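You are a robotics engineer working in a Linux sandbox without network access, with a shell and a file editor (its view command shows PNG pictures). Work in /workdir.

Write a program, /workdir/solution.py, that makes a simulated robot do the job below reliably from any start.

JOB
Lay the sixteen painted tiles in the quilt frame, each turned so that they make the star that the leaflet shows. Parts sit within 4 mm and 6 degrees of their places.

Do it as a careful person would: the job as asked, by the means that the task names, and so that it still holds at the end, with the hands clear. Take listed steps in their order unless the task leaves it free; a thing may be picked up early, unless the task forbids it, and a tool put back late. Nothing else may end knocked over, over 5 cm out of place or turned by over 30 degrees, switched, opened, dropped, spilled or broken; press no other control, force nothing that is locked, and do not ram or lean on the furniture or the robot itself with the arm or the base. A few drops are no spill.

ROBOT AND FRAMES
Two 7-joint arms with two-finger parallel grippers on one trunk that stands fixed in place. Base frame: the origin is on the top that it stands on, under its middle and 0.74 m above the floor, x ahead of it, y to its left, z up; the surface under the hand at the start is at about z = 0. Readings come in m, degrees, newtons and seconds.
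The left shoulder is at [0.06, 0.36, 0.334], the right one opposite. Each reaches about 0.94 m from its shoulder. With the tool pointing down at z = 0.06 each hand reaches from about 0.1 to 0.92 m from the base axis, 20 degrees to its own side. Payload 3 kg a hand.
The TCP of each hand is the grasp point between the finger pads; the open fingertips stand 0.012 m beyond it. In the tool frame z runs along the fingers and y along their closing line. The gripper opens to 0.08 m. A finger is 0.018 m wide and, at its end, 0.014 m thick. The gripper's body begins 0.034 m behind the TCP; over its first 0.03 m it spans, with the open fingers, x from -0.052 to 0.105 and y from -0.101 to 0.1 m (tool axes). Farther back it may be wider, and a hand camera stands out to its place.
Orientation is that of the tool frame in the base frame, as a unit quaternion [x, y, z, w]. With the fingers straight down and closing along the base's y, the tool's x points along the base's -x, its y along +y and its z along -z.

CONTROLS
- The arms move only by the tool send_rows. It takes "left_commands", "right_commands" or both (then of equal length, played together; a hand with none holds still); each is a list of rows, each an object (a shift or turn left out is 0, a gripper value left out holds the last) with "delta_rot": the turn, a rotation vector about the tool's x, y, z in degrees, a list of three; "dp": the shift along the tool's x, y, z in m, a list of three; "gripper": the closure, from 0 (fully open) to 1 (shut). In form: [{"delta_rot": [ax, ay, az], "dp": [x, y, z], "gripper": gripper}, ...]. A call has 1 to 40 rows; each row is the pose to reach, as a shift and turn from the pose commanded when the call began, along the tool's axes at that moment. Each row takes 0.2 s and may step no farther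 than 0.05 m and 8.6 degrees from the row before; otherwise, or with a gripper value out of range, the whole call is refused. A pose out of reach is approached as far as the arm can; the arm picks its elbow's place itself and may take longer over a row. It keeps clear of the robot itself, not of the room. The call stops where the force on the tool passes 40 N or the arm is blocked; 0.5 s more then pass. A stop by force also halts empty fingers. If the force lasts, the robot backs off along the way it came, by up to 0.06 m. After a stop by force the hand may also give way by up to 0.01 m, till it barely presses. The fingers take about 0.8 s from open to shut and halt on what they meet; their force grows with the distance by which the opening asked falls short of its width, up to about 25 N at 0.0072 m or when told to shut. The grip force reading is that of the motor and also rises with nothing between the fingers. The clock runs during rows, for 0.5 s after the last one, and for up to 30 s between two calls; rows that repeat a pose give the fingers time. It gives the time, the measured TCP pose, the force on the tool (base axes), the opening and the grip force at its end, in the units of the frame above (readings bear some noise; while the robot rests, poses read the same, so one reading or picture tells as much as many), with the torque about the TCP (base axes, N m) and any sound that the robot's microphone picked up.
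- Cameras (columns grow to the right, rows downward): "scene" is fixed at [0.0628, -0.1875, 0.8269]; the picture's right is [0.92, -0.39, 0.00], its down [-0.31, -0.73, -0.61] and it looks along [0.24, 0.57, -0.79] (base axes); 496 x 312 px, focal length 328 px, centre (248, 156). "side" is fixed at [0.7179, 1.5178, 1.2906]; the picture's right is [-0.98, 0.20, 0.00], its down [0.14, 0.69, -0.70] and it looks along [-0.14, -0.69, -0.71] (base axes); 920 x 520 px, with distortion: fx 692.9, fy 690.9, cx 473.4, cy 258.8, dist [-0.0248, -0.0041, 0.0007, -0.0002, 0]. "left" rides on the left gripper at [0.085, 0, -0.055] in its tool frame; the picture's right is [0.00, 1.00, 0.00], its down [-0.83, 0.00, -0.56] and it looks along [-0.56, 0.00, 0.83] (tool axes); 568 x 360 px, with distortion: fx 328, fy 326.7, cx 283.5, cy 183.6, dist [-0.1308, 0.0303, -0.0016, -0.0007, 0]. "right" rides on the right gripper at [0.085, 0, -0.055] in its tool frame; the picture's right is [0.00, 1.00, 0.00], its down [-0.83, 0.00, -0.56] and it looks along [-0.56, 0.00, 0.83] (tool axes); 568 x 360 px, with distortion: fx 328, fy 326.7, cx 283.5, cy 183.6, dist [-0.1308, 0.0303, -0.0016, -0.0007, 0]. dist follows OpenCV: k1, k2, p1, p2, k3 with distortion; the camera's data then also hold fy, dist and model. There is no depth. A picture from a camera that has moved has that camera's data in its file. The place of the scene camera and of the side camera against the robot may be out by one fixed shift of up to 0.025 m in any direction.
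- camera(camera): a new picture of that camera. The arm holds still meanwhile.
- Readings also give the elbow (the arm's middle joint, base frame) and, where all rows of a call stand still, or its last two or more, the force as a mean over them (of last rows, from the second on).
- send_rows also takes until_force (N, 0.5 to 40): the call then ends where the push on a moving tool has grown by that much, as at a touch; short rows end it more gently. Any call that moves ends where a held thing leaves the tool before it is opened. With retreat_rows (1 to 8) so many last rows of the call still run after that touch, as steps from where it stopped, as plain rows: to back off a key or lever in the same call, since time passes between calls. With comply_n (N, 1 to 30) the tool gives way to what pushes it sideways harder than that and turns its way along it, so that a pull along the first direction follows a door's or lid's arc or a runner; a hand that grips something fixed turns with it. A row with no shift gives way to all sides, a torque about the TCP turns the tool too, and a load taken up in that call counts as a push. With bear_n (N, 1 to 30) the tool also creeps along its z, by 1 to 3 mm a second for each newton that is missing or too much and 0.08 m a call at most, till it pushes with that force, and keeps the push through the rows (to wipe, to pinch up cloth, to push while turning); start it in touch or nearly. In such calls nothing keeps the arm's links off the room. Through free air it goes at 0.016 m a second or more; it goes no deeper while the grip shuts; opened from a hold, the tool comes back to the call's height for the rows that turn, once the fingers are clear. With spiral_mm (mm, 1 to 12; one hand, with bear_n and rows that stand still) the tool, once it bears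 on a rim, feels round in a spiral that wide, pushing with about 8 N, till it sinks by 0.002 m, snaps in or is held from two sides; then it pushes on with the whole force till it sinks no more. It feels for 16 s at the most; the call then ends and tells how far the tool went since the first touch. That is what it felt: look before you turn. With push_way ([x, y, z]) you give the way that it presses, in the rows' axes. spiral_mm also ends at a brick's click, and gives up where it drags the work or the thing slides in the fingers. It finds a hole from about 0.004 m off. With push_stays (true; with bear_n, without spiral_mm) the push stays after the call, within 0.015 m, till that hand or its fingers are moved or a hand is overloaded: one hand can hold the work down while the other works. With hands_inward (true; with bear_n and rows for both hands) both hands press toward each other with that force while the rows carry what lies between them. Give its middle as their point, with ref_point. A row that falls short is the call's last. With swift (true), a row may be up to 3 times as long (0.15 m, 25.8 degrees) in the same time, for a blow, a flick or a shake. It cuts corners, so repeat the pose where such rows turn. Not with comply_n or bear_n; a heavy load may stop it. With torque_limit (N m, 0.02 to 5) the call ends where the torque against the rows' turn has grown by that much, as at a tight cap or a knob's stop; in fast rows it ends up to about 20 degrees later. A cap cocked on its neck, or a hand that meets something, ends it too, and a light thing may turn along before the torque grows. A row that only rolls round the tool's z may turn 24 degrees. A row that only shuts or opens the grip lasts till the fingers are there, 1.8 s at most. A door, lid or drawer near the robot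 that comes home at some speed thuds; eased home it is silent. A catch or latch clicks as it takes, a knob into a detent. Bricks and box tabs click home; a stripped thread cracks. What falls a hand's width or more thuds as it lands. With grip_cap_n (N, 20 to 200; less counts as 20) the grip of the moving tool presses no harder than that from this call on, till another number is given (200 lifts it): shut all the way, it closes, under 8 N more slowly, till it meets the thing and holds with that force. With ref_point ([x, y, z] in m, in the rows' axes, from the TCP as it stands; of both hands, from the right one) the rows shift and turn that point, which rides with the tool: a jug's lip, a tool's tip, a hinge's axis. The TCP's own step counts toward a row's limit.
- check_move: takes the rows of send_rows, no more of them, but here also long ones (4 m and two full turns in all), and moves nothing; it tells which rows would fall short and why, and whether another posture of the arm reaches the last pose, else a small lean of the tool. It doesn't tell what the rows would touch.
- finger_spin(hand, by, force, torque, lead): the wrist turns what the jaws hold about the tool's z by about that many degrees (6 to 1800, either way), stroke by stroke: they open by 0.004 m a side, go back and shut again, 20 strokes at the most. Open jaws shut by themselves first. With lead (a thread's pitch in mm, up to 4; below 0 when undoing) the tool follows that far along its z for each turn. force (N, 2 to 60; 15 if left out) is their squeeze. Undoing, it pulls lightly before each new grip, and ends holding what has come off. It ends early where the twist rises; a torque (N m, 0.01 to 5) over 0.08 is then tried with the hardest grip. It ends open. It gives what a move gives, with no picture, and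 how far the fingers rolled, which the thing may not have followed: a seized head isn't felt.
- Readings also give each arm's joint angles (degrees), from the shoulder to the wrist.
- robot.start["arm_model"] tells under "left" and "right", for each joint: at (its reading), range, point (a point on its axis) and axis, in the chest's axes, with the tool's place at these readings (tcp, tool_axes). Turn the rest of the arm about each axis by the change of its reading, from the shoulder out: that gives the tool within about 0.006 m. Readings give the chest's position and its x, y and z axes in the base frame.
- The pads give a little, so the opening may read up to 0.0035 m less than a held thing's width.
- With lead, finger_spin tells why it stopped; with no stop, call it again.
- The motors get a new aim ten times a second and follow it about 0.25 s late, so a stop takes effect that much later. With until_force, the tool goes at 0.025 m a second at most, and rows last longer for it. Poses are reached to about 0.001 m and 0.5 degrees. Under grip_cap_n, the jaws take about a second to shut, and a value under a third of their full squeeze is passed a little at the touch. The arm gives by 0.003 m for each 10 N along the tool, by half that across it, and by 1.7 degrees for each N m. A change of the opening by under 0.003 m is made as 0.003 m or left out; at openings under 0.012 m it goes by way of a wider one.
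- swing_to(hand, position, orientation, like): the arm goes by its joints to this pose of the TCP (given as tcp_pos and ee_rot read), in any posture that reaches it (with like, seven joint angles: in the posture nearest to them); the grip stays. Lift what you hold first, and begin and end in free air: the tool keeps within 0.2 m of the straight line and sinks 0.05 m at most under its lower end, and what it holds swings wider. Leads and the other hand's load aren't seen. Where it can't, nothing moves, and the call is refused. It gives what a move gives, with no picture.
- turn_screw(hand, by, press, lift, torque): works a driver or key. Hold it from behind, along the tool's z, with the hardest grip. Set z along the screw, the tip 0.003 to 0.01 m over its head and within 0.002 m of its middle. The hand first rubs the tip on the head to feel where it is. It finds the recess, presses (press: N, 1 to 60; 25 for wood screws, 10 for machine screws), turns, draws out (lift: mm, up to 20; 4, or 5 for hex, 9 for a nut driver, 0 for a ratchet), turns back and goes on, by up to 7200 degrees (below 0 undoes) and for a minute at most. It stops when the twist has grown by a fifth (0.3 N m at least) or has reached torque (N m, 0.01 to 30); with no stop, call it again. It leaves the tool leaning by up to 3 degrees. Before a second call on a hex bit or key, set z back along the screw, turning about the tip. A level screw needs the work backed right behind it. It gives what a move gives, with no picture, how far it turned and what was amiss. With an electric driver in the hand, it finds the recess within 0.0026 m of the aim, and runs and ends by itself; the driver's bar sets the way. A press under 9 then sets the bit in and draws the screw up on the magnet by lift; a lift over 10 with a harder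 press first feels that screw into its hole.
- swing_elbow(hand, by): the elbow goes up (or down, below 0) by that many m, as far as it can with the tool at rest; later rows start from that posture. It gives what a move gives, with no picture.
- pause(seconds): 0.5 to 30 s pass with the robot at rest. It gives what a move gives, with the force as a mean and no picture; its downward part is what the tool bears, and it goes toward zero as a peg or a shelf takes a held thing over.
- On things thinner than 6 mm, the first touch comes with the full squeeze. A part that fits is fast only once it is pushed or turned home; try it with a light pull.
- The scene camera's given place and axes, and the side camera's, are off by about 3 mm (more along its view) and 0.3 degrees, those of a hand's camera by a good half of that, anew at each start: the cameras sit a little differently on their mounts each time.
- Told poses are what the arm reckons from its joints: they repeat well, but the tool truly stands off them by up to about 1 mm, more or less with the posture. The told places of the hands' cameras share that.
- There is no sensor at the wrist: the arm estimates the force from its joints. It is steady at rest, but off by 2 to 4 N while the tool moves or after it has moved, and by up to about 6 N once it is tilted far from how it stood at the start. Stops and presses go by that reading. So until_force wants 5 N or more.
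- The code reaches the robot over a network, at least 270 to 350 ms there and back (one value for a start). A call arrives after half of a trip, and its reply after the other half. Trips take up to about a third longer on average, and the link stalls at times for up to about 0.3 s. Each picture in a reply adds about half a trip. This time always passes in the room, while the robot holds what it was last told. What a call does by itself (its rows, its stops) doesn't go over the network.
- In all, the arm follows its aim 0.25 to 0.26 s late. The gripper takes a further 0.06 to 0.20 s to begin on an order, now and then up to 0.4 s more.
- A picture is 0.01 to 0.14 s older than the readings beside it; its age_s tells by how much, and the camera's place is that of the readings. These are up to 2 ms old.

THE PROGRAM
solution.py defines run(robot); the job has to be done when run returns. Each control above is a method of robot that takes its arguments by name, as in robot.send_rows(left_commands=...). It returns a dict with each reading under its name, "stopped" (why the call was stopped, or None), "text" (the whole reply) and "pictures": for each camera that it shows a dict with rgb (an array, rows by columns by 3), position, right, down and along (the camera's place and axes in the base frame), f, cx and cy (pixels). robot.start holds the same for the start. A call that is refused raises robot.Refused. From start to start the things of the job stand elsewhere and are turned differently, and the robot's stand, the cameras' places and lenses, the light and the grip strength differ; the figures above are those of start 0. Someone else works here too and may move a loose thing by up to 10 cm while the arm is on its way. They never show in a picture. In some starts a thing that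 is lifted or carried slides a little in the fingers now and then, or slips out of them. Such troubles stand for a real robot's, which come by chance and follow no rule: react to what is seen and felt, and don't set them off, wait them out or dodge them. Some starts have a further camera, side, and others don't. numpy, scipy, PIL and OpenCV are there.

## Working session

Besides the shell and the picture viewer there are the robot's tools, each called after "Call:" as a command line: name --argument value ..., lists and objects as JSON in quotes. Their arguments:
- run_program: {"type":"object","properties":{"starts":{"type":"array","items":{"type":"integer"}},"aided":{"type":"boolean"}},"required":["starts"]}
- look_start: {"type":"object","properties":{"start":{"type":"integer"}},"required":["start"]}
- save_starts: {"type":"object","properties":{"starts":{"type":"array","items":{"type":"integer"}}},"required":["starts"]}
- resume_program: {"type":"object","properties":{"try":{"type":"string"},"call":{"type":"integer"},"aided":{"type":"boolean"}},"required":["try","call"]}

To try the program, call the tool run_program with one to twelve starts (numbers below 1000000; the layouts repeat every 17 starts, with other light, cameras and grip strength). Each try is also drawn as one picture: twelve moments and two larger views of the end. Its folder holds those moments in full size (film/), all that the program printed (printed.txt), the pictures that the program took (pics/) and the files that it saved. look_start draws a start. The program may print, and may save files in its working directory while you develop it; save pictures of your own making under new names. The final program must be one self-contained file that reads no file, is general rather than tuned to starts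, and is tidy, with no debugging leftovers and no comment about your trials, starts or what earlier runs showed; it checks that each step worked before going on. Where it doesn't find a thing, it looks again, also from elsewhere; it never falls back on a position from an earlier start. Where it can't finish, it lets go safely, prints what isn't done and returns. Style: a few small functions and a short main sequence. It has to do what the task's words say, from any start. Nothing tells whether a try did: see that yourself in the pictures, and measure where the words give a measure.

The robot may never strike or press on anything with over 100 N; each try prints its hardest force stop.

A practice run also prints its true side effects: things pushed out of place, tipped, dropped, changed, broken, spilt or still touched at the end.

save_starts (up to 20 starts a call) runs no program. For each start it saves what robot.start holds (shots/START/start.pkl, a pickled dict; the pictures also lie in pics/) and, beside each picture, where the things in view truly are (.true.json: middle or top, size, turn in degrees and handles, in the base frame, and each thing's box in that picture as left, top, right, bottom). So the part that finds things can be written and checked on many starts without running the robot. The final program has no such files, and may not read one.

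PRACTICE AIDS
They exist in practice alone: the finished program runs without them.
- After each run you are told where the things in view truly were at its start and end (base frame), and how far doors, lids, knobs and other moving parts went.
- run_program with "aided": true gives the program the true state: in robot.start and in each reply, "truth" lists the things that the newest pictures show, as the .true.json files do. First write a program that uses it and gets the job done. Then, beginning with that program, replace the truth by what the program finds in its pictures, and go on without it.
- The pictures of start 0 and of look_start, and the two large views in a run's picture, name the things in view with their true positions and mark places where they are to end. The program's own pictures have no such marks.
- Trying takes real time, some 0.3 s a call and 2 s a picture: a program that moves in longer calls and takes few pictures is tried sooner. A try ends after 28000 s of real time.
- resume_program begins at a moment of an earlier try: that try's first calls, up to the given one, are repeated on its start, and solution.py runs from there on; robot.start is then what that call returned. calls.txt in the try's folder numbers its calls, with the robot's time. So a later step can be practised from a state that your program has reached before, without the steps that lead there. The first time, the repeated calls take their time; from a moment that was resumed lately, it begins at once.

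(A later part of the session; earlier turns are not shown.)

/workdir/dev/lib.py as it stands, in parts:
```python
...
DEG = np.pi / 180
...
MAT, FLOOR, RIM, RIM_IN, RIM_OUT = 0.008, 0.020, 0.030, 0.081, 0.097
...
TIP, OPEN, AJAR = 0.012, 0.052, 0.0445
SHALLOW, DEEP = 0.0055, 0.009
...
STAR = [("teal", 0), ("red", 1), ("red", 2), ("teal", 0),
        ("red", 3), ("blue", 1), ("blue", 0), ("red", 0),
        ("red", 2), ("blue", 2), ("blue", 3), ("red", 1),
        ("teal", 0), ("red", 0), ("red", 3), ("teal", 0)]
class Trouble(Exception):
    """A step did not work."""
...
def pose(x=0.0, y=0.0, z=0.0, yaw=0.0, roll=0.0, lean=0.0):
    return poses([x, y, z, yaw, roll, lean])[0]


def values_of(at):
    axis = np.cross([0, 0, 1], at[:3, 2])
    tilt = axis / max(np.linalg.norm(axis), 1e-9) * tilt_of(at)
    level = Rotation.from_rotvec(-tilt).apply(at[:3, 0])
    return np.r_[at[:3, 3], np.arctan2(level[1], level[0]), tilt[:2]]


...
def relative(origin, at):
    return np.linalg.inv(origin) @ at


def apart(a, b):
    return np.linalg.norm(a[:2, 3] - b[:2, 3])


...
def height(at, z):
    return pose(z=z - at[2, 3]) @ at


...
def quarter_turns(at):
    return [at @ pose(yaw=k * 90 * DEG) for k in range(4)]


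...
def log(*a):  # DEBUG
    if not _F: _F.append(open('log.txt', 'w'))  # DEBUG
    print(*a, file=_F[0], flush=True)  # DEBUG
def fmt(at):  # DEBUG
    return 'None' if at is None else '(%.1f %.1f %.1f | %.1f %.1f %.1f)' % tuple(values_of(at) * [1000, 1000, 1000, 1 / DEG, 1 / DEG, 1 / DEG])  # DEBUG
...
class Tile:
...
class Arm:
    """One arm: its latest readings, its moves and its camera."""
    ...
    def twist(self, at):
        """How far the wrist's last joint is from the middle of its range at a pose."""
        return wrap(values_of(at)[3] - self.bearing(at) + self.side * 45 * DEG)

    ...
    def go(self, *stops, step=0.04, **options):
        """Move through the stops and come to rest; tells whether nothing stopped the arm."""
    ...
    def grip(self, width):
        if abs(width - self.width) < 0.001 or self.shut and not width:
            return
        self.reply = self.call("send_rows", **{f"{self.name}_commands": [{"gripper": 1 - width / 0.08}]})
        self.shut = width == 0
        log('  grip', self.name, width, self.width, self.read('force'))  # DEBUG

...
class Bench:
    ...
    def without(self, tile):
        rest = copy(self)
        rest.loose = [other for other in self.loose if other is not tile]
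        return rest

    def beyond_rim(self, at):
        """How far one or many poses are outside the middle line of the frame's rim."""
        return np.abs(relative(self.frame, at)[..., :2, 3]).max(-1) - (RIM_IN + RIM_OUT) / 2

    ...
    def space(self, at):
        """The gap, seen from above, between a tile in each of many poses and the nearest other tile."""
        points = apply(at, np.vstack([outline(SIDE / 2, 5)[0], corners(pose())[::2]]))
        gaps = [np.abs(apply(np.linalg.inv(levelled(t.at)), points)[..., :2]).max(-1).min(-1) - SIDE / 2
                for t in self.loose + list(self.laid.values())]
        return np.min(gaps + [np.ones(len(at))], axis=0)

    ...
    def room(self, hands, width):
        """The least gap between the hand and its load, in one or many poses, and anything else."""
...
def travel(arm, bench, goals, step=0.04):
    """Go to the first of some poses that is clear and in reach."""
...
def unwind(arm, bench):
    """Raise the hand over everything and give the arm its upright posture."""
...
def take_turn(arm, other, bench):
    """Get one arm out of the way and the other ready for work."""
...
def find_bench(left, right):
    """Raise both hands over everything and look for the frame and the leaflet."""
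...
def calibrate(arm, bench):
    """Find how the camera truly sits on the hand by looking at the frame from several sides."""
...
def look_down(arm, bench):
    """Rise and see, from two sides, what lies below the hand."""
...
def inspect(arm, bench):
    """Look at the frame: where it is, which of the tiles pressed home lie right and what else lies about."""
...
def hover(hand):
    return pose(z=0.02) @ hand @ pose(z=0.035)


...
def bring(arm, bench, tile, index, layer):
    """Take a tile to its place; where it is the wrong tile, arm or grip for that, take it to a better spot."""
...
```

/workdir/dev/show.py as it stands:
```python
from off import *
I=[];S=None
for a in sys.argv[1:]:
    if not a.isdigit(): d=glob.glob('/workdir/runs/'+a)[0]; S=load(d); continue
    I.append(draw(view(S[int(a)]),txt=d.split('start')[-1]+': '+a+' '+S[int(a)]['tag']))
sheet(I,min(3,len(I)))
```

Call:
run_program --starts '[2,5,15,12]' --aided true

```text
start 2: the program ran to its end; ended at 292 s after 173 calls; force stops 0; side effects: none; picture: runs/022_start2/film.png
truly, at the start (base frame, m): quilt tile middle [0.75, 0.476, 0.016], turned 105.0 degrees; quilt tile middle [0.22, 0.272, 0.013], turned -139.0 degrees; quilt tile middle [0.415, 0.145, 0.016], turned -155.0 degrees; quilt tile middle [0.375, 0.089, 0.016], turned 12.0 degrees; quilt tile middle [0.663, 0.489, 0.016], turned -135.0 degrees; quilt tile middle [0.441, 0.272, 0.016], turned 121.0 degrees; quilt tile middle [0.628, 0.674, 0.015], turned -23.0 degrees; quilt tile middle [0.878, 0.507, 0.016], turned 27.0 degrees; quilt tile middle [0.336, 0.4, 0.013], turned 162.0 degrees; quilt tile middle [0.791, 0.659, 0.016], turned 39.0 degrees; quilt tile middle [0.286, 0.135, 0.016],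 turned -157.0 degrees; quilt tile middle [0.704, 0.749, 0.015], turned -153.0 degrees; quilt tile middle [0.52, 0.167, 0.016], turned 42.0 degrees; quilt tile middle [0.827, 0.582, 0.016], turned 8.0 degrees; quilt tile middle [0.489, 0.554, 0.013], turned 111.0 degrees; quilt tile middle [0.237, 0.376, 0.008], turned 98.0 degrees
truly, at the end (base frame, m): quilt tile middle [0.466, 0.282, 0.028], turned 121.0 degrees; quilt tile middle [0.219, 0.272, 0.013], turned -139.0 degrees; quilt tile middle [0.64, 0.243, 0.014], turned -134.0 degrees; quilt tile middle [0.402, 0.462, 0.013], turned 127.0 degrees; quilt tile middle [0.683, 0.343, 0.027], turned 68.0 degrees; quilt tile middle [0.666, 0.447, 0.028], turned 98.0 degrees; quilt tile middle [0.628, 0.674, 0.015], turned -23.0 degrees; quilt tile middle [0.878, 0.507, 0.016], turned 27.0 degrees; quilt tile middle [0.336, 0.4, 0.013], turned 162.0 degrees; quilt tile middle [0.791, 0.659, 0.016], turned 39.0 degrees; quilt tile middle [0.423, 0.341, 0.028], turned -135.0 degrees; quilt tile middle [0.704, 0.75, 0.015], turned -152.0 degrees; quilt tile middle [0.576, 0.523, 0.028], turned 147.0 degrees; quilt tile middle [0.827, 0.582, 0.016], turned 8.0 degrees; quilt tile middle [0.489, 0.554, 0.013], turned 111.0 degrees; quilt tile middle [0.237, 0.376, 0.008], turned 98.0 degrees

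start 5: the program ran to its end; ended at 274 s after 165 calls; force stops 0; side effects: none; picture: runs/022_start5/film.png
truly, at the start (base frame, m): quilt tile middle [0.701, 0.343, 0.016], turned 129.0 degrees; quilt tile middle [0.115, 0.16, 0.015], turned -86.0 degrees; quilt tile middle [0.38, 0.007, 0.016], turned 161.0 degrees; quilt tile middle [0.313, 0.057, 0.016], turned 51.0 degrees; quilt tile middle [0.578, 0.438, 0.016], turned -55.0 degrees; quilt tile middle [0.394, 0.182, 0.016], turned -132.0 degrees; quilt tile middle [0.672, 0.6, 0.016], turned 23.0 degrees; quilt tile middle [0.802, 0.44, 0.016], turned 122.0 degrees; quilt tile middle [0.218, 0.249, 0.016], turned -143.0 degrees; quilt tile middle [0.661, 0.445, 0.016], turned 161.0 degrees; quilt tile middle [0.196, 0.07, 0.016], turned 35.0 degrees; quilt tile middle [0.502, 0.548, 0.015], turned 124.0 degrees; quilt tile middle [0.426, 0.127, 0.016], turned -63.0 degrees; quilt tile middle [0.752, 0.504, 0.016], turned 23.0 degrees; quilt tile middle [0.627, 0.687, 0.013], turned -155.0 degrees; quilt tile middle [0.279, 0.393, 0.008], turned 60.0 degrees
truly, at the end (base frame, m): quilt tile middle [0.4, 0.377, 0.032], turned 176.0 degrees; quilt tile middle [0.115, 0.16, 0.015], turned -86.0 degrees; quilt tile middle [0.569, 0.184, 0.016], turned -46.0 degrees; quilt tile middle [0.35, 0.242, 0.028], turned 123.0 degrees; quilt tile middle [0.542, 0.402, 0.026], turned -50.0 degrees; quilt tile middle [0.512, 0.178, 0.026], turned -134.0 degrees; quilt tile middle [0.431, 0.185, 0.026], turned 45.0 degrees; quilt tile middle [0.802, 0.44, 0.016], turned 122.0 degrees; quilt tile middle [0.218, 0.249, 0.016], turned -143.0 degrees; quilt tile middle [0.408, 0.459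, 0.014], turned -127.0 degrees; quilt tile middle [0.636, 0.25, 0.016], turned -45.0 degrees; quilt tile middle [0.502, 0.548, 0.015], turned 124.0 degrees; quilt tile middle [0.309, 0.362, 0.013], turned 139.0 degrees; quilt tile middle [0.587, 0.354, 0.028], turned -51.0 degrees; quilt tile middle [0.627, 0.687, 0.013], turned -155.0 degrees; quilt tile middle [0.278, 0.394, 0.008], turned 59.0 degrees

start 15: the program ran to its end; ended at 210 s after 121 calls; force stops 0; side effects: none; picture: runs/022_start15/film.png
truly, at the start (base frame, m): quilt tile middle [0.663, 0.305, 0.016], turned 27.0 degrees; quilt tile middle [0.414, 0.484, 0.008], turned -132.0 degrees; quilt tile middle [0.287, 0.01, 0.016], turned -16.0 degrees; quilt tile middle [0.373, -0.005, 0.016], turned 81.0 degrees; quilt tile middle [0.622, 0.463, 0.016], turned -156.0 degrees; quilt tile middle [0.332, 0.151, 0.016], turned 141.0 degrees; quilt tile middle [0.502, 0.717, 0.008], turned -76.0 degrees; quilt tile middle [0.769, 0.542, 0.016], turned -137.0 degrees; quilt tile middle [0.283, 0.34, 0.013], turned -89.0 degrees; quilt tile middle [0.71, 0.395, 0.016], turned -13.0 degrees; quilt tile middle [0.202, 0.089, 0.016], turned 177.0 degrees; quilt tile middle [0.479, 0.534, 0.013], turned -19.0 degrees; quilt tile middle [0.425, 0.138, 0.016], turned -57.0 degrees; quilt tile middle [0.797, 0.438, 0.016], turned -4.0 degrees; quilt tile middle [0.566, 0.583, 0.016], turned 59.0 degrees; quilt tile middle [0.14, 0.202, 0.013], turned -16.0 degrees
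truly, at the end (base frame, m): quilt tile middle [0.663, 0.305, 0.016], turned 27.0 degrees; quilt tile middle [0.418, 0.4, 0.027], turned -135.0 degrees; quilt tile middle [0.399, 0.224, 0.031], turned 97.0 degrees; quilt tile middle [0.299, 0.259, 0.016], turned -125.0 degrees; quilt tile middle [0.512, 0.446, 0.028], turned -19.0 degrees; quilt tile middle [0.604, 0.334, 0.028], turned -158.0 degrees; quilt tile middle [0.567, 0.183, 0.016], turned -134.0 degrees; quilt tile middle [0.769, 0.542, 0.016], turned -137.0 degrees; quilt tile middle [0.283, 0.34, 0.013], turned -89.0 degrees; quilt tile middle [0.621, 0.264, 0.028], turned 161.0 degrees; quilt tile middle [0.538, 0.395, 0.028], turned -135.0 degrees; quilt tile middle [0.479, 0.534, 0.013], turned -19.0 degrees; quilt tile middle [0.433, 0.178, 0.028], turned -51.0 degrees; quilt tile middle [0.797, 0.438, 0.016], turned -4.0 degrees; quilt tile middle [0.577, 0.228, 0.016], turned 55.0 degrees; quilt tile middle [0.14, 0.202, 0.013], turned -16.0 degrees

start 12: the program ran to its end; ended at 235 s after 140 calls; force stops 0; side effects: none; picture: runs/022_start12/film.png
truly, at the start (base frame, m): quilt tile middle [0.387, 0.191, 0.016], turned 115.0 degrees; quilt tile middle [0.404, 0.432, 0.016], turned 175.0 degrees; quilt tile middle [0.35, 0.036, 0.016], turned 180.0 degrees; quilt tile middle [0.205, 0.016, 0.013], turned -143.0 degrees; quilt tile middle [0.617, 0.477, 0.016], turned 53.0 degrees; quilt tile middle [0.329, 0.152, 0.016], turned -132.0 degrees; quilt tile middle [0.53, 0.592, 0.013], turned -91.0 degrees; quilt tile middle [0.771, 0.364, 0.013], turned 169.0 degrees; quilt tile middle [0.257, 0.397, 0.008], turned 51.0 degrees; quilt tile middle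 [0.724, 0.57, 0.016], turned 138.0 degrees; quilt tile middle [0.281, 0.007, 0.016], turned 118.0 degrees; quilt tile middle [0.654, 0.592, 0.016], turned -163.0 degrees; quilt tile middle [0.417, 0.127, 0.016], turned 130.0 degrees; quilt tile middle [0.759, 0.508, 0.016], turned 8.0 degrees; quilt tile middle [0.471, 0.53, 0.013], turned -115.0 degrees; quilt tile middle [0.17, 0.218, 0.014], turned -139.0 degrees
truly, at the end (base frame, m): quilt tile middle [0.31, 0.408, 0.008], turned -46.0 degrees; quilt tile middle [0.413, 0.473, 0.013], turned -122.0 degrees; quilt tile middle [0.346, 0.387, 0.016], turned -136.0 degrees; quilt tile middle [0.205, 0.016, 0.013], turned -143.0 degrees; quilt tile middle [0.366, 0.253, 0.029], turned -106.0 degrees; quilt tile middle [0.61, 0.223, 0.016], turned -135.0 degrees; quilt tile middle [0.53, 0.592, 0.013], turned -91.0 degrees; quilt tile middle [0.771, 0.364, 0.013], turned 168.0 degrees; quilt tile middle [0.257, 0.397, 0.008], turned 51.0 degrees; quilt tile middle [0.619, 0.333, 0.016], turned 115.0 degrees; quilt tile middle [0.467, 0.153, 0.027], turned 152.0 degrees; quilt tile middle [0.576, 0.372, 0.028], turned 137.0 degrees; quilt tile middle [0.567, 0.215, 0.028], turned 109.0 degrees; quilt tile middle [0.506, 0.432, 0.027], turned -50.0 degrees; quilt tile middle [0.471, 0.53, 0.013], turned -115.0 degrees; quilt tile middle [0.17, 0.219, 0.014], turned -139.0 degrees
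```

```bash
cd /workdir; cp dev/lib.py solution.py; cat > tmp/dh.py <<'E'
import sys,collections
C=collections.defaultdict(collections.Counter)
for l in sys.stdin:
    _,z,off,t,t0=l.split(); t=abs(float(t)-float(t0))
    C[z]['flat' if t<5 else 'lean' if t<70 else 'stand' if t<110 else 'flip']+=1
for z in C: print(z,dict(C[z]))
E
grep -h '^D' runs/022*/log.txt | python3 tmp/dh.py; grep -c '^X' runs/022*/log.txt
```

```text
0.08 {'flat': 3, 'flip': 8, 'lean': 4, 'stand': 3}
0.069 {'flip': 9, 'lean': 4, 'stand': 3, 'flat': 1}
0.06 {'stand': 4, 'flat': 6, 'lean': 5}
runs/022_start12/log.txt:0
runs/022_start15/log.txt:0
runs/022_start2/log.txt:0
runs/022_start5/log.txt:0
```

```bash
cd /workdir; grep -h '^D' runs/022*/log.txt | awk '{t=$4-$5; if(t<0)t=-t; print $2,$3,t}' | sort -k1,1 -k2,2n | awk '{if($1!=p)printf "\n%s: ",$1; p=$1; printf "%s/%s ",$2,$3}'
cat > tmp/dropm.py <<'E'

CONDS = [(.078, .03), (.078, .048), (.068, .048)]
def run(robot):
    left, right = Arm(robot, "left"), Arm(robot, "right")
    bench = find_bench(left, right); g = np.random.default_rng(); calibrate(left, bench)
    def truth():
        return [t for t in robot.camera(camera='scene')['truth'] if 'tile' in t['name']]
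    def as_tiles(T):
        return [Tile(STAR[k][0], pose(*t['centre'][:2], t['foot_top_z'][1], t['yaw'] * DEG), .01) for k, t in enumerate(T)]
    T = truth(); lags = []
    for n in range(62):
        try:
            bench.loose = as_tiles(T); bench.tried = []
            if left.contorted: unwind(left, bench)
            ok = [k for k, t in enumerate(T) if t['tilt'] % 180 == 0 and .3 < apart(bench.loose[k].at, left.foot) < .72]
            ok.sort(key=lambda k: apart(bench.loose[k].at, bench.frame))
            c = [(k, s @ pose(z=TIP - SHALLOW)) for k in ok for s in sorted(quarter_turns(bench.loose[k].at), key=lambda a: abs(left.twist(a)))[:2]]
            k, hand = next(((k, h) for k, h in c if bench.without(bench.loose[k]).room([h, hover(h)], AJAR + .002) > .0003), (None, None))
            if k is None: break
            left.grip(AJAR + .002); travel(left, bench, [hover(hand)]); left.go(hand, step=.015); left.grip(0); left.go(hover(hand), step=.02)
            bench.loose.pop(k); z, step = CONDS[n % len(CONDS)]; off = g.uniform(-.01, .03) if len(lags) > 1 else .06
            spots = [bench.frame @ pose(yaw=g.choice([90, -90]) * DEG) @ pose(RIM_OUT, g.uniform(-.06, .06)) for _ in range(60)]
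            s = max(spots, key=lambda s: min(.03, bench.space(np.array([s @ pose(d) for d in (-.02, .01, .04, .07)])).min()))
            at = off + step / .2 * (np.mean(lags) if lags else .35); yaw = values_of(s)[3] + g.normal() * 20 * DEG
            travel(left, bench, sorted([pose(*(s @ pose(at + step))[:2, 3], z, yaw + q * 90 * DEG) for q in range(4)], key=lambda a: abs(left.twist(a))), .03)
            path = [pose(*s[:3, 0] * -step * j) @ left.at for j in range(1, int((at + .07) / step) + 3)]
            rows = left.rows(path); held = left.holds
            for r in rows['left_commands'][1:]: r['gripper'] = 0.2
            left.reply = robot.send_rows(**rows); left.shut = False; left.go(height(left.at, .1))
            t0 = T[k]['tilt']; T = truth(); land = relative(s, pose(*T[k]['centre']))[0, 3]
            if held and not left.reply['stopped']:
                log('D' if len(lags) > 1 else 'C', '%s/%s' % (z, step), round(off * 1000), T[k]['tilt'], t0, round(land * 1000))
                if len(lags) < 2 and T[k]['tilt'] == t0: lags.append((at - land) / step * .2)
            for tries in range(5):
                tile = as_tiles(T)[k]
                if T[k]['tilt'] % 180 == 0 or bench.beyond_rim(tile.at) > .07 and not 70 < T[k]['tilt'] < 110: break
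                log('RECOVER', tries, STAR[k][0], T[k]['tilt'], round(bench.beyond_rim(tile.at) * 1000))
                if tries == 4: break
                try:
                    if tries == 0: left.go(pose(*(s @ pose(-.02))[:2, 3], .1, values_of(left.at)[3]))
                    look_down(left, bench); take_turn(left, right, bench); inspect(left, bench)
                    mine = min(bench.loose, key=lambda t: apart(t.at, tile.at))
                    if apart(mine.at, tile.at) > .04: raise Trouble('not seen')
                    log('PLACE', 0, mine.colour, fmt(mine.at))
                    bring(left, bench, mine, 0 if mine.colour != 'teal' else 1, left)
                except Trouble as e:
                    log('TROUBLE', e)
                T = truth()
        except Trouble as e:
            log('X', e); left.grip(OPEN); left.go(height(left.at, .1)); T = truth()
E
cat dev/lib.py tmp/dropm.py > solution.py; sed -i 's/_,z,off,t,t0=l.split()/_,z,off,t,t0=l.split()[:5]/' tmp/dh.py
```

```text
0.06: 0/90 1/90 2/49 7/36 7/90 10/38 13/44 14/0 15/38 17/0 18/0 18/90 19/0 19/0 20/0 
0.069: 0/42 2/180 2/45 2/49 3/180 5/163 6/167 6/90 7/170 8/180 10/161 11/48 12/180 17/167 18/0 18/90 19/90 
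0.08: 0/0 1/90 2/35 2/44 2/90 3/90 5/180 10/0 10/180 11/164 11/180 12/0 12/175 12/180 14/42 15/180 19/180 19/40 
```

Call:
run_program --starts '[2,5,15]' --aided true

```text
start 2: the program ran to its end; ended at 1285 s after 741 calls; force stops 0; side effects: none; picture: runs/023_start2/film.png
truly, at the start (base frame, m): quilt tile middle [0.75, 0.476, 0.016], turned 105.0 degrees; quilt tile middle [0.22, 0.272, 0.013], turned -139.0 degrees; quilt tile middle [0.415, 0.145, 0.016], turned -155.0 degrees; quilt tile middle [0.375, 0.089, 0.016], turned 12.0 degrees; quilt tile middle [0.663, 0.489, 0.016], turned -135.0 degrees; quilt tile middle [0.441, 0.272, 0.016], turned 121.0 degrees; quilt tile middle [0.628, 0.674, 0.015], turned -23.0 degrees; quilt tile middle [0.878, 0.507, 0.016], turned 27.0 degrees; quilt tile middle [0.336, 0.4, 0.013], turned 162.0 degrees; quilt tile middle [0.791, 0.659, 0.016], turned 39.0 degrees; quilt tile middle [0.286, 0.135, 0.016], turned -157.0 degrees; quilt tile middle [0.704, 0.749, 0.015], turned -153.0 degrees; quilt tile middle [0.52, 0.167, 0.016], turned 42.0 degrees; quilt tile middle [0.827, 0.582, 0.016], turned 8.0 degrees; quilt tile middle [0.489, 0.554, 0.013], turned 111.0 degrees; quilt tile middle [0.237, 0.376, 0.008], turned 98.0 degrees
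truly, at the end (base frame, m): quilt tile middle [0.75, 0.476, 0.016], turned 105.0 degrees; quilt tile middle [0.219, 0.272, 0.013], turned -138.0 degrees; quilt tile middle [0.415, 0.145, 0.016], turned -155.0 degrees; quilt tile middle [0.375, 0.089, 0.016], turned 12.0 degrees; quilt tile middle [0.472, 0.241, 0.016], turned -117.0 degrees; quilt tile middle [0.417, 0.322, 0.016], turned 94.0 degrees; quilt tile middle [0.627, 0.675, 0.014], turned -24.0 degrees; quilt tile middle [0.878, 0.507, 0.016], turned 27.0 degrees; quilt tile middle [0.336, 0.4, 0.013], turned 161.0 degrees; quilt tile middle [0.791, 0.659, 0.016], turned 39.0 degrees; quilt tile middle [0.286, 0.135, 0.016], turned -157.0 degrees; quilt tile middle [0.704, 0.751, 0.014], turned -150.0 degrees; quilt tile middle [0.52, 0.167, 0.016], turned 42.0 degrees; quilt tile middle [0.827, 0.582, 0.016], turned 8.0 degrees; quilt tile middle [0.488, 0.554, 0.012], turned 111.0 degrees; quilt tile middle [0.237, 0.376, 0.008], turned 98.0 degrees

start 5: the program ran to its end; ended at 2786 s after 1433 calls; force stops 0; side effects: none; picture: runs/023_start5/film.png
truly, at the start (base frame, m): quilt tile middle [0.701, 0.343, 0.016], turned 129.0 degrees; quilt tile middle [0.115, 0.16, 0.015], turned -86.0 degrees; quilt tile middle [0.38, 0.007, 0.016], turned 161.0 degrees; quilt tile middle [0.313, 0.057, 0.016], turned 51.0 degrees; quilt tile middle [0.578, 0.438, 0.016], turned -55.0 degrees; quilt tile middle [0.394, 0.182, 0.016], turned -132.0 degrees; quilt tile middle [0.672, 0.6, 0.016], turned 23.0 degrees; quilt tile middle [0.802, 0.44, 0.016], turned 122.0 degrees; quilt tile middle [0.218, 0.249, 0.016], turned -143.0 degrees; quilt tile middle [0.661,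 0.445, 0.016], turned 161.0 degrees; quilt tile middle [0.196, 0.07, 0.016], turned 35.0 degrees; quilt tile middle [0.502, 0.548, 0.015], turned 124.0 degrees; quilt tile middle [0.426, 0.127, 0.016], turned -63.0 degrees; quilt tile middle [0.752, 0.504, 0.016], turned 23.0 degrees; quilt tile middle [0.627, 0.687, 0.013], turned -155.0 degrees; quilt tile middle [0.279, 0.393, 0.008], turned 60.0 degrees
truly, at the end (base frame, m): quilt tile middle [0.605, 0.335, 0.026], turned 45.0 degrees; quilt tile middle [0.115, 0.161, 0.015], turned -86.0 degrees; quilt tile middle [0.366, 0.2, 0.024], turned -45.0 degrees; quilt tile middle [0.398, 0.215, 0.026], turned 45.0 degrees; quilt tile middle [0.528, 0.409, 0.027], turned 135.0 degrees; quilt tile middle [0.306, 0.196, 0.016], turned 143.0 degrees; quilt tile middle [0.316, 0.247, 0.016], turned -175.0 degrees; quilt tile middle [0.802, 0.44, 0.016], turned 122.0 degrees; quilt tile middle [0.218, 0.249, 0.016], turned -143.0 degrees; quilt tile middle [0.569, 0.382, 0.028], turned 144.0 degrees; quilt tile middle [0.35, 0.237, 0.028], turned -40.0 degrees; quilt tile middle [0.502, 0.549, 0.014], turned 125.0 degrees; quilt tile middle [0.424, 0.177, 0.028], turned -40.0 degrees; quilt tile middle [0.626, 0.377, 0.028], turned -40.0 degrees; quilt tile middle [0.627, 0.688, 0.012], turned -155.0 degrees; quilt tile middle [0.279, 0.393, 0.008], turned 60.0 degrees

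start 15: the program crashed; ended at 777 s after 434 calls; force stops 0; side effects: none; picture: runs/023_start15/film.png
truly, at the start (base frame, m): quilt tile middle [0.663, 0.305, 0.016], turned 27.0 degrees; quilt tile middle [0.414, 0.484, 0.008], turned -132.0 degrees; quilt tile middle [0.287, 0.01, 0.016], turned -16.0 degrees; quilt tile middle [0.373, -0.005, 0.016], turned 81.0 degrees; quilt tile middle [0.622, 0.463, 0.016], turned -156.0 degrees; quilt tile middle [0.332, 0.151, 0.016], turned 141.0 degrees; quilt tile middle [0.502, 0.717, 0.008], turned -76.0 degrees; quilt tile middle [0.769, 0.542, 0.016], turned -137.0 degrees; quilt tile middle [0.283, 0.34, 0.013], turned -89.0 degrees; quilt tile middle [0.71, 0.395, 0.016], turned -13.0 degrees; quilt tile middle [0.202, 0.089, 0.016], turned 177.0 degrees; quilt tile middle [0.479, 0.534, 0.013], turned -19.0 degrees; quilt tile middle [0.425, 0.138, 0.016], turned -57.0 degrees; quilt tile middle [0.797, 0.438, 0.016], turned -4.0 degrees; quilt tile middle [0.566, 0.583, 0.016], turned 59.0 degrees; quilt tile middle [0.14, 0.202, 0.013], turned -16.0 degrees
truly, at the end (base frame, m): 
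Traceback (most recent call last):
  File "solution.py", line 1318, in run
    t0 = T[k]['tilt']; T = truth(); land = relative(s, pose(*T[k]['centre']))[0, 3]
                                                             ~^^^
IndexError: list index out of range
```

```bash
cd /workdir; cp dev/lib.py solution.py; grep -h '^D' runs/023*/log.txt | python3 tmp/dh.py; grep -c '^X' runs/023*/log.txt; for d in runs/023*; do grep -h '^[DC] ' $d/log.txt | awk '{t=$4-$5; if(t<0)t=-t; print $2,$3,t,$6}' | sort -k1,1 -k2,2n | awk '{if($1!=p)printf "\n%s: ",$1; p=$1; printf "%s>%s/%s ",$2,$4,$3}'; done; echo; grep -h '^RECOVER' runs/023*/log.txt | awk '{if($2==0)printf "; %s",$3; printf " %s",$4}'
```

```text
0.068/0.048 {'flip': 3, 'flat': 22, 'lean': 9, 'stand': 2}
0.078/0.03 {'flat': 21, 'flip': 13, 'stand': 1, 'lean': 3}
0.078/0.048 {'flip': 10, 'flat': 19, 'stand': 4, 'lean': 4}
runs/023_start15/log.txt:0
runs/023_start2/log.txt:3
runs/023_start5/log.txt:0

0.068/0.048: -7>10/64 -5>49/180 -3>15/43 5>33/0 7>40/0 15>27/0 27>44/0 
0.078/0.03: -1>-4/0 0>60/180 10>69/180 11>56/180 14>67/180 28>29/0 28>48/0 60>97/0 
0.078/0.048: -8>56/180 -6>29/90 -4>63/180 12>50/0 25>34/0 29>52/180 60>50/0 
0.068/0.048: -9>29/0 -3>34/0 -1>31/0 -1>33/0 0>35/0 1>31/0 4>45/180 8>29/0 9>-45/0 14>35/0 19>40/0 21>42/0 24>-43/0 24>25/0 25>47/0 26>38/0 28>23/0 28>26/0 
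0.078/0.03: -10>57/180 -9>59/180 -4>51/180 -3>65/180 5>47/180 7>23/0 11>21/0 11>28/90 14>27/0 14>64/180 16>31/0 17>37/0 18>30/0 18>32/0 21>35/0 23>42/0 24>33/0 24>36/0 25>35/0 60>85/0 
0.078/0.048: -9>31/180 -8>48/180 -5>31/0 -5>55/180 -4>-6/0 -3>59/180 1>28/0 3>43/0 16>34/0 17>49/0 19>45/0 20>35/0 21>43/0 21>43/0 22>25/0 23>40/0 24>35/0 24>47/0 26>55/0 60>67/0 
0.068/0.048: -10>26/90 -8>-24/22 -7>14/47 -5>-28/17 -3>-26/19 6>16/44 13>22/43 16>26/90 22>46/36 27>48/0 29>60/180 
0.078/0.03: -8>-8/0 -6>-34/14 -5>-4/0 -5>50/180 -4>-27/16 -1>-10/0 -1>-10/0 -1>-4/0 6>-11/0 7>-26/20 17>52/180 18>53/180 60>95/0 
0.078/0.048: -10>19/39 6>54/180 9>13/47 12>28/0 12>34/151 15>-24/17 16>30/0 23>40/109 23>39/90 27>49/34 28>51/180 30>63/90 60>80/0 
; red 116 116; red 43; red 90 90 90 90 90; blue 90; teal 163; red 44; red 133 133; red 133 133 133 133 133; teal 90 90 90 90 90; teal 141 141 141 141 141; blue 90 90 90 90 90; teal 90 90 90 90 90; red 36 36 36 36 36; red 20; red 90 90 90 90 90; blue 17; red 19; red 14; red 151; red 137; red 164; red 146 146 146 146 146; blue 22; blue 109 90 90 90 90
```

```bash
cd /workdir; python3 - <<'E'
import glob
for d in sorted(glob.glob('/workdir/runs/023*')):
    look=0; out=''
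    for l in open(d+'/log.txt'):
        w=l.split()
        if not w: continue
        if w[0]=='look': look=w[1]
        elif w[0]=='RECOVER':
            if w[1]=='0': out+='\n%s %s out%s @%s:'%(w[2],w[3],w[4],look)
        elif w[0]=='TROUBLE': out+=' <%s @%s>'%(' '.join(w[1:])[-22:],look)
    print(d[-7:],'\n'.join(x for x in out.split('\n') if '<' in x))
E
```

```text
start15 red 116 out18 @8: < could not be made out @16>
red 90 out37 @25: <not seen @28> < where it was expected @33> <not seen @36> < where it was expected @41>
_start2 
_start5 red 133 out21 @16: <not seen @19>
red 133 out22 @23: <not seen @26> <not seen @29> <not seen @32> <not seen @35>
teal 90 out34 @35: < could not be made out @43> <not get at a teal tile @46> <not get at a teal tile @49> <not get at a teal tile @52>
teal 141 out27 @52: < could not be made out @60> < could not be made out @68> < could not be made out @76> < could not be made out @84>
blue 90 out34 @84: <not get at a blue tile @89> <not get at a blue tile @93> <not get at a blue tile @96> <not get at a blue tile @99>
teal 90 out47 @99: <not get at a teal tile @102> <not get hold of a tile @107> <not get at a teal tile @111> <not get at a teal tile @114>
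red 36 out54 @114: <nnot get at a red tile @119> <nnot get at a red tile @122> <nnot get at a red tile @126> <nnot get at a red tile @129>
red 90 out71 @133: <nnot get at a red tile @138> < where it was expected @144> < where it was expected @148> < where it was expected @154>
red 146 out57 @178: <not get hold of a tile @182> <nnot get at a red tile @185> <not get hold of a tile @189> <nnot get at a red tile @193>
blue 109 out48 @197: <not get hold of a tile @201> <not get hold of a tile @205> <not get hold of a tile @209> <not get hold of a tile @213>
```

```bash
cd /workdir/dev; python3 show.py '023*t5' 24 25 26 36 37 38 39 40 41; python3 seg.py '023*t5' 36 44 q | grep -v '^note' | cut -c1-140
```

```text
== 023_start5
look 36 views_from<look_down
look 37 views_from<look_down
look 38 views_from<frame_views
PLACE 0 teal (433.9 182.9 31.3 | -54.1 -54.1 73.6)
look 39 look_at<approach
tile teal (430.7 183.0 38.7 | 125.4 -46.7 53.2) 0.004
look 40 look_at<approach
tile teal (423.4 176.2 44.3 | 34.7 30.4 -42.4) 0.0043
look 41 look_at<approach
tile teal (427.9 179.6 39.5 | 31.0 -35.1 44.5) 0.0042
look 42 look_at<approach
tile teal (427.9 179.6 39.5 | 31.0 -35.1 44.5) 0.0042
look 43 look_at<approach
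tile teal (425.8 174.1 32.0 | 43.0 30.6 -55.8) 0.0043
TROUBLE a tile could not be made out
RECOVER 1 teal 90 34
look 44 views_from<look_down
```

View /workdir/tmp/a.png

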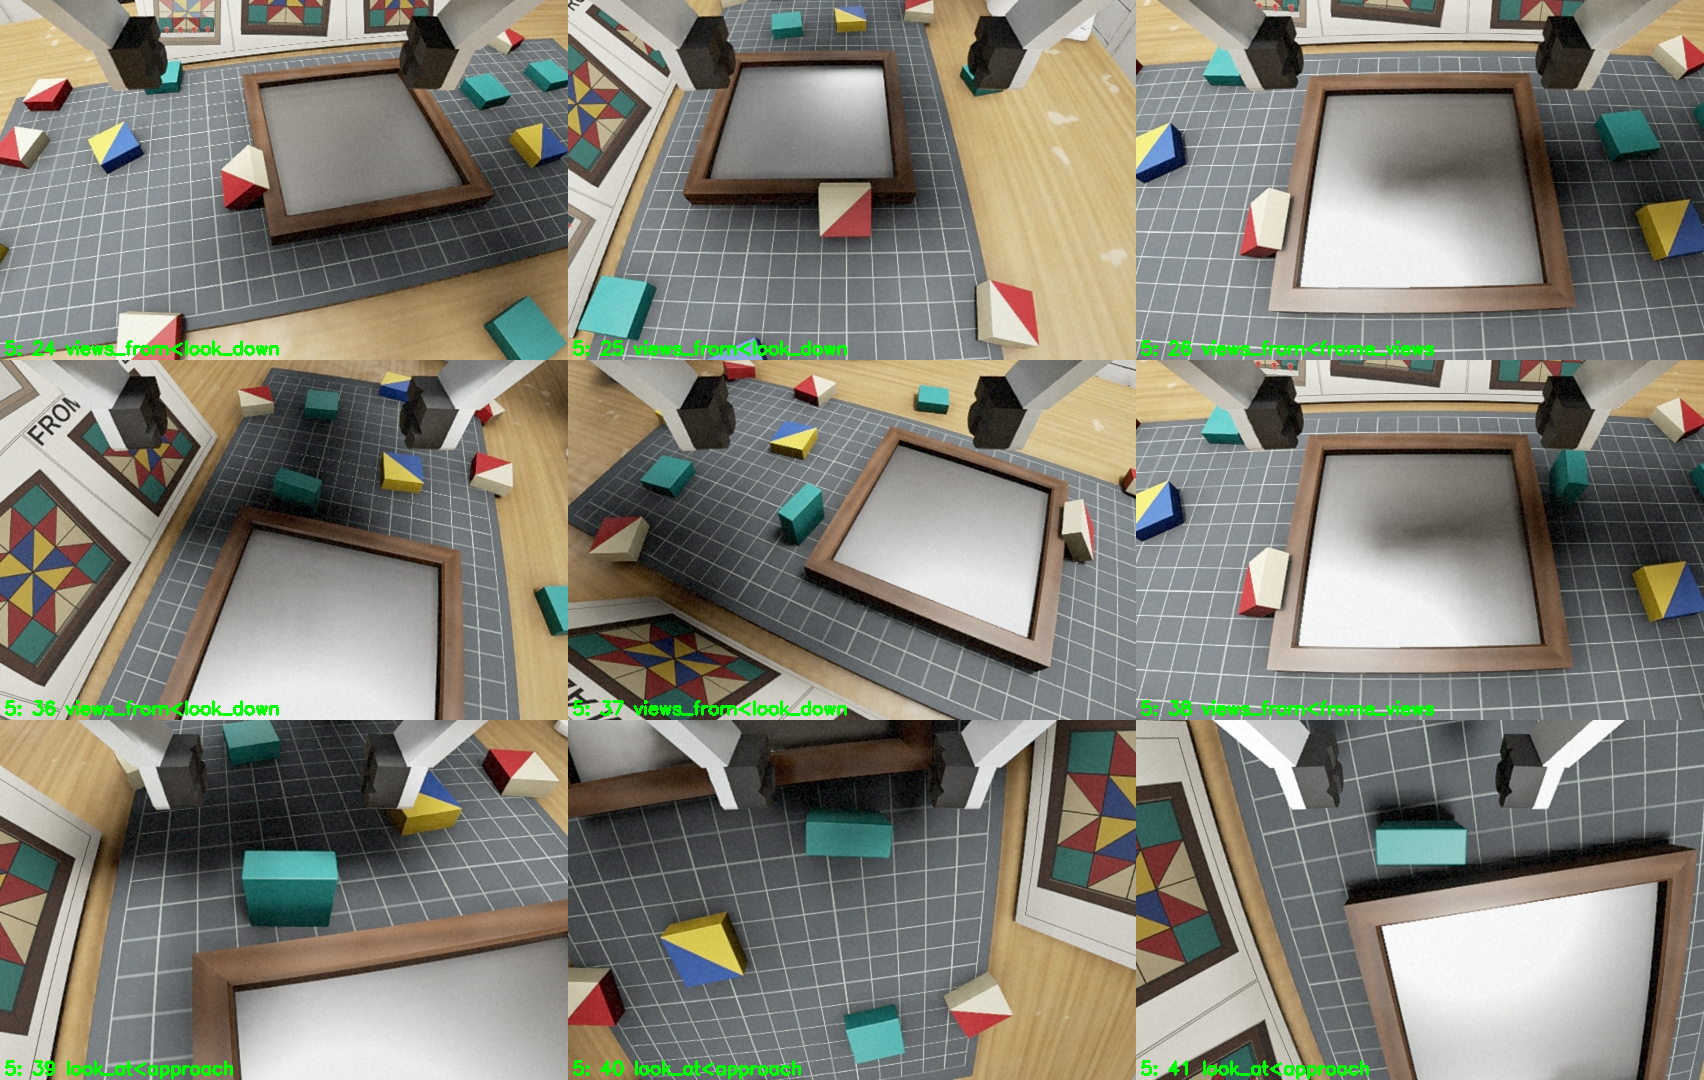

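```bash
cd /workdir; cd dev; python3 show.py '023*t5' 55 88 117 137 182 201; for r in "53 60" "85 89" "115 119" "181 182" "200 205"; do python3 seg.py '023*t5' $r q | grep -v '^note\|^look\|^==' | cut -c1-110; echo; done
```

```text
PLACE 0 teal (608.9 340.0 37.4 | 45.0 -28.5 16.8)
tile teal (604.2 334.3 34.6 | 43.0 -12.2 11.3) 0.0039
tile teal (608.1 337.5 31.3 | 43.9 -26.7 27.7) 0.0037
tile teal (604.6 334.7 34.8 | 43.2 -12.0 12.4) 0.0038
tile teal (604.3 341.4 40.6 | 44.8 -21.0 28.8) 0.0039
tile teal (603.7 334.2 33.6 | 43.9 -11.0 12.2) 0.004
TROUBLE a tile could not be made out
RECOVER 1 teal 141 26

PLACE 0 blue (573.5 389.1 31.4 | 142.6 -72.0 55.5)
tile blue (573.5 389.1 31.4 | 142.6 -72.0 55.5) 0.0064
tile blue (573.5 387.0 27.7 | 143.2 -72.4 53.9) 0.0043
TROUBLE the left hand cannot get at a blue tile
RECOVER 1 blue 90 34

PLACE 0 red (364.5 206.0 34.1 | 124.3 20.9 -29.6)
tile red (364.5 206.0 34.1 | 124.3 20.9 -29.6) 0.0068
tile red (364.8 204.0 33.1 | 125.4 21.0 -29.6) 0.0034
TROUBLE the left hand cannot get at a red tile
RECOVER 1 red 36 54
 short x2 the arm would meet the robot's body

PLACE 0 red (363.1 199.3 29.1 | -133.3 24.8 -23.1)
tile red (364.8 200.5 32.0 | -132.2 26.0 -23.4) 0.0037
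go l 362 198 37.3|-42 26 -23 e[-2.0 -2.7 3.8] STOP the force on the tool changed by as mu
go l 362 198 37.3|-42 26 -23 e[-2.0 -2.1 3.9] STOP the force on the tool changed by as mu
go l 362 198 37.3|-42 26 -23 e[-1.6 -2.5 3.8] STOP the force on the tool changed by as mu
TROUBLE the fingers did not get hold of a tile
RECOVER 1 red 146 57

PLACE 0 blue (314.9 247.7 23.1 | 95.0 -0.1 -0.2)
tile blue (315.3 247.3 23.4 | 94.3 -0.8 0.9) 0.0033
go l 316 248 46.3|-86 -1 1 e[-0.6 0.1 16.3] STOP the force on the tool changed by as mu
go l 316 248 46.3|-86 -1 1 e[-0.7 0.0 15.8] STOP the force on the tool changed by as mu
go l 316 248 46.3|-86 -1 1 e[-0.3 0.7 13.9] STOP the force on the tool changed by as mu
TROUBLE the fingers did not get hold of a tile
RECOVER 1 blue 90 45
PLACE 0 blue (315.3 247.3 23.4 | 94.3 -0.8 0.9)
tile blue (315.4 247.3 23.5 | 94.7 -0.5 0.1) 0.0034
go l 316 241 45.9|-85 12 1 e[0.8 -1.7 16.0] STOP the force on the tool changed by as mu
go l 316 241 45.9|-85 12 1 e[0.8 -1.2 15.9] STOP the force on the tool changed by as mu
go l 316 241 45.9|-85 12 1 e[0.5 -1.3 15.7] F[-1.3 1.1 8.9] STOP the force on the tool changed by as mu
TROUBLE the fingers did not get hold of a tile
RECOVER 2 blue 90 44
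```

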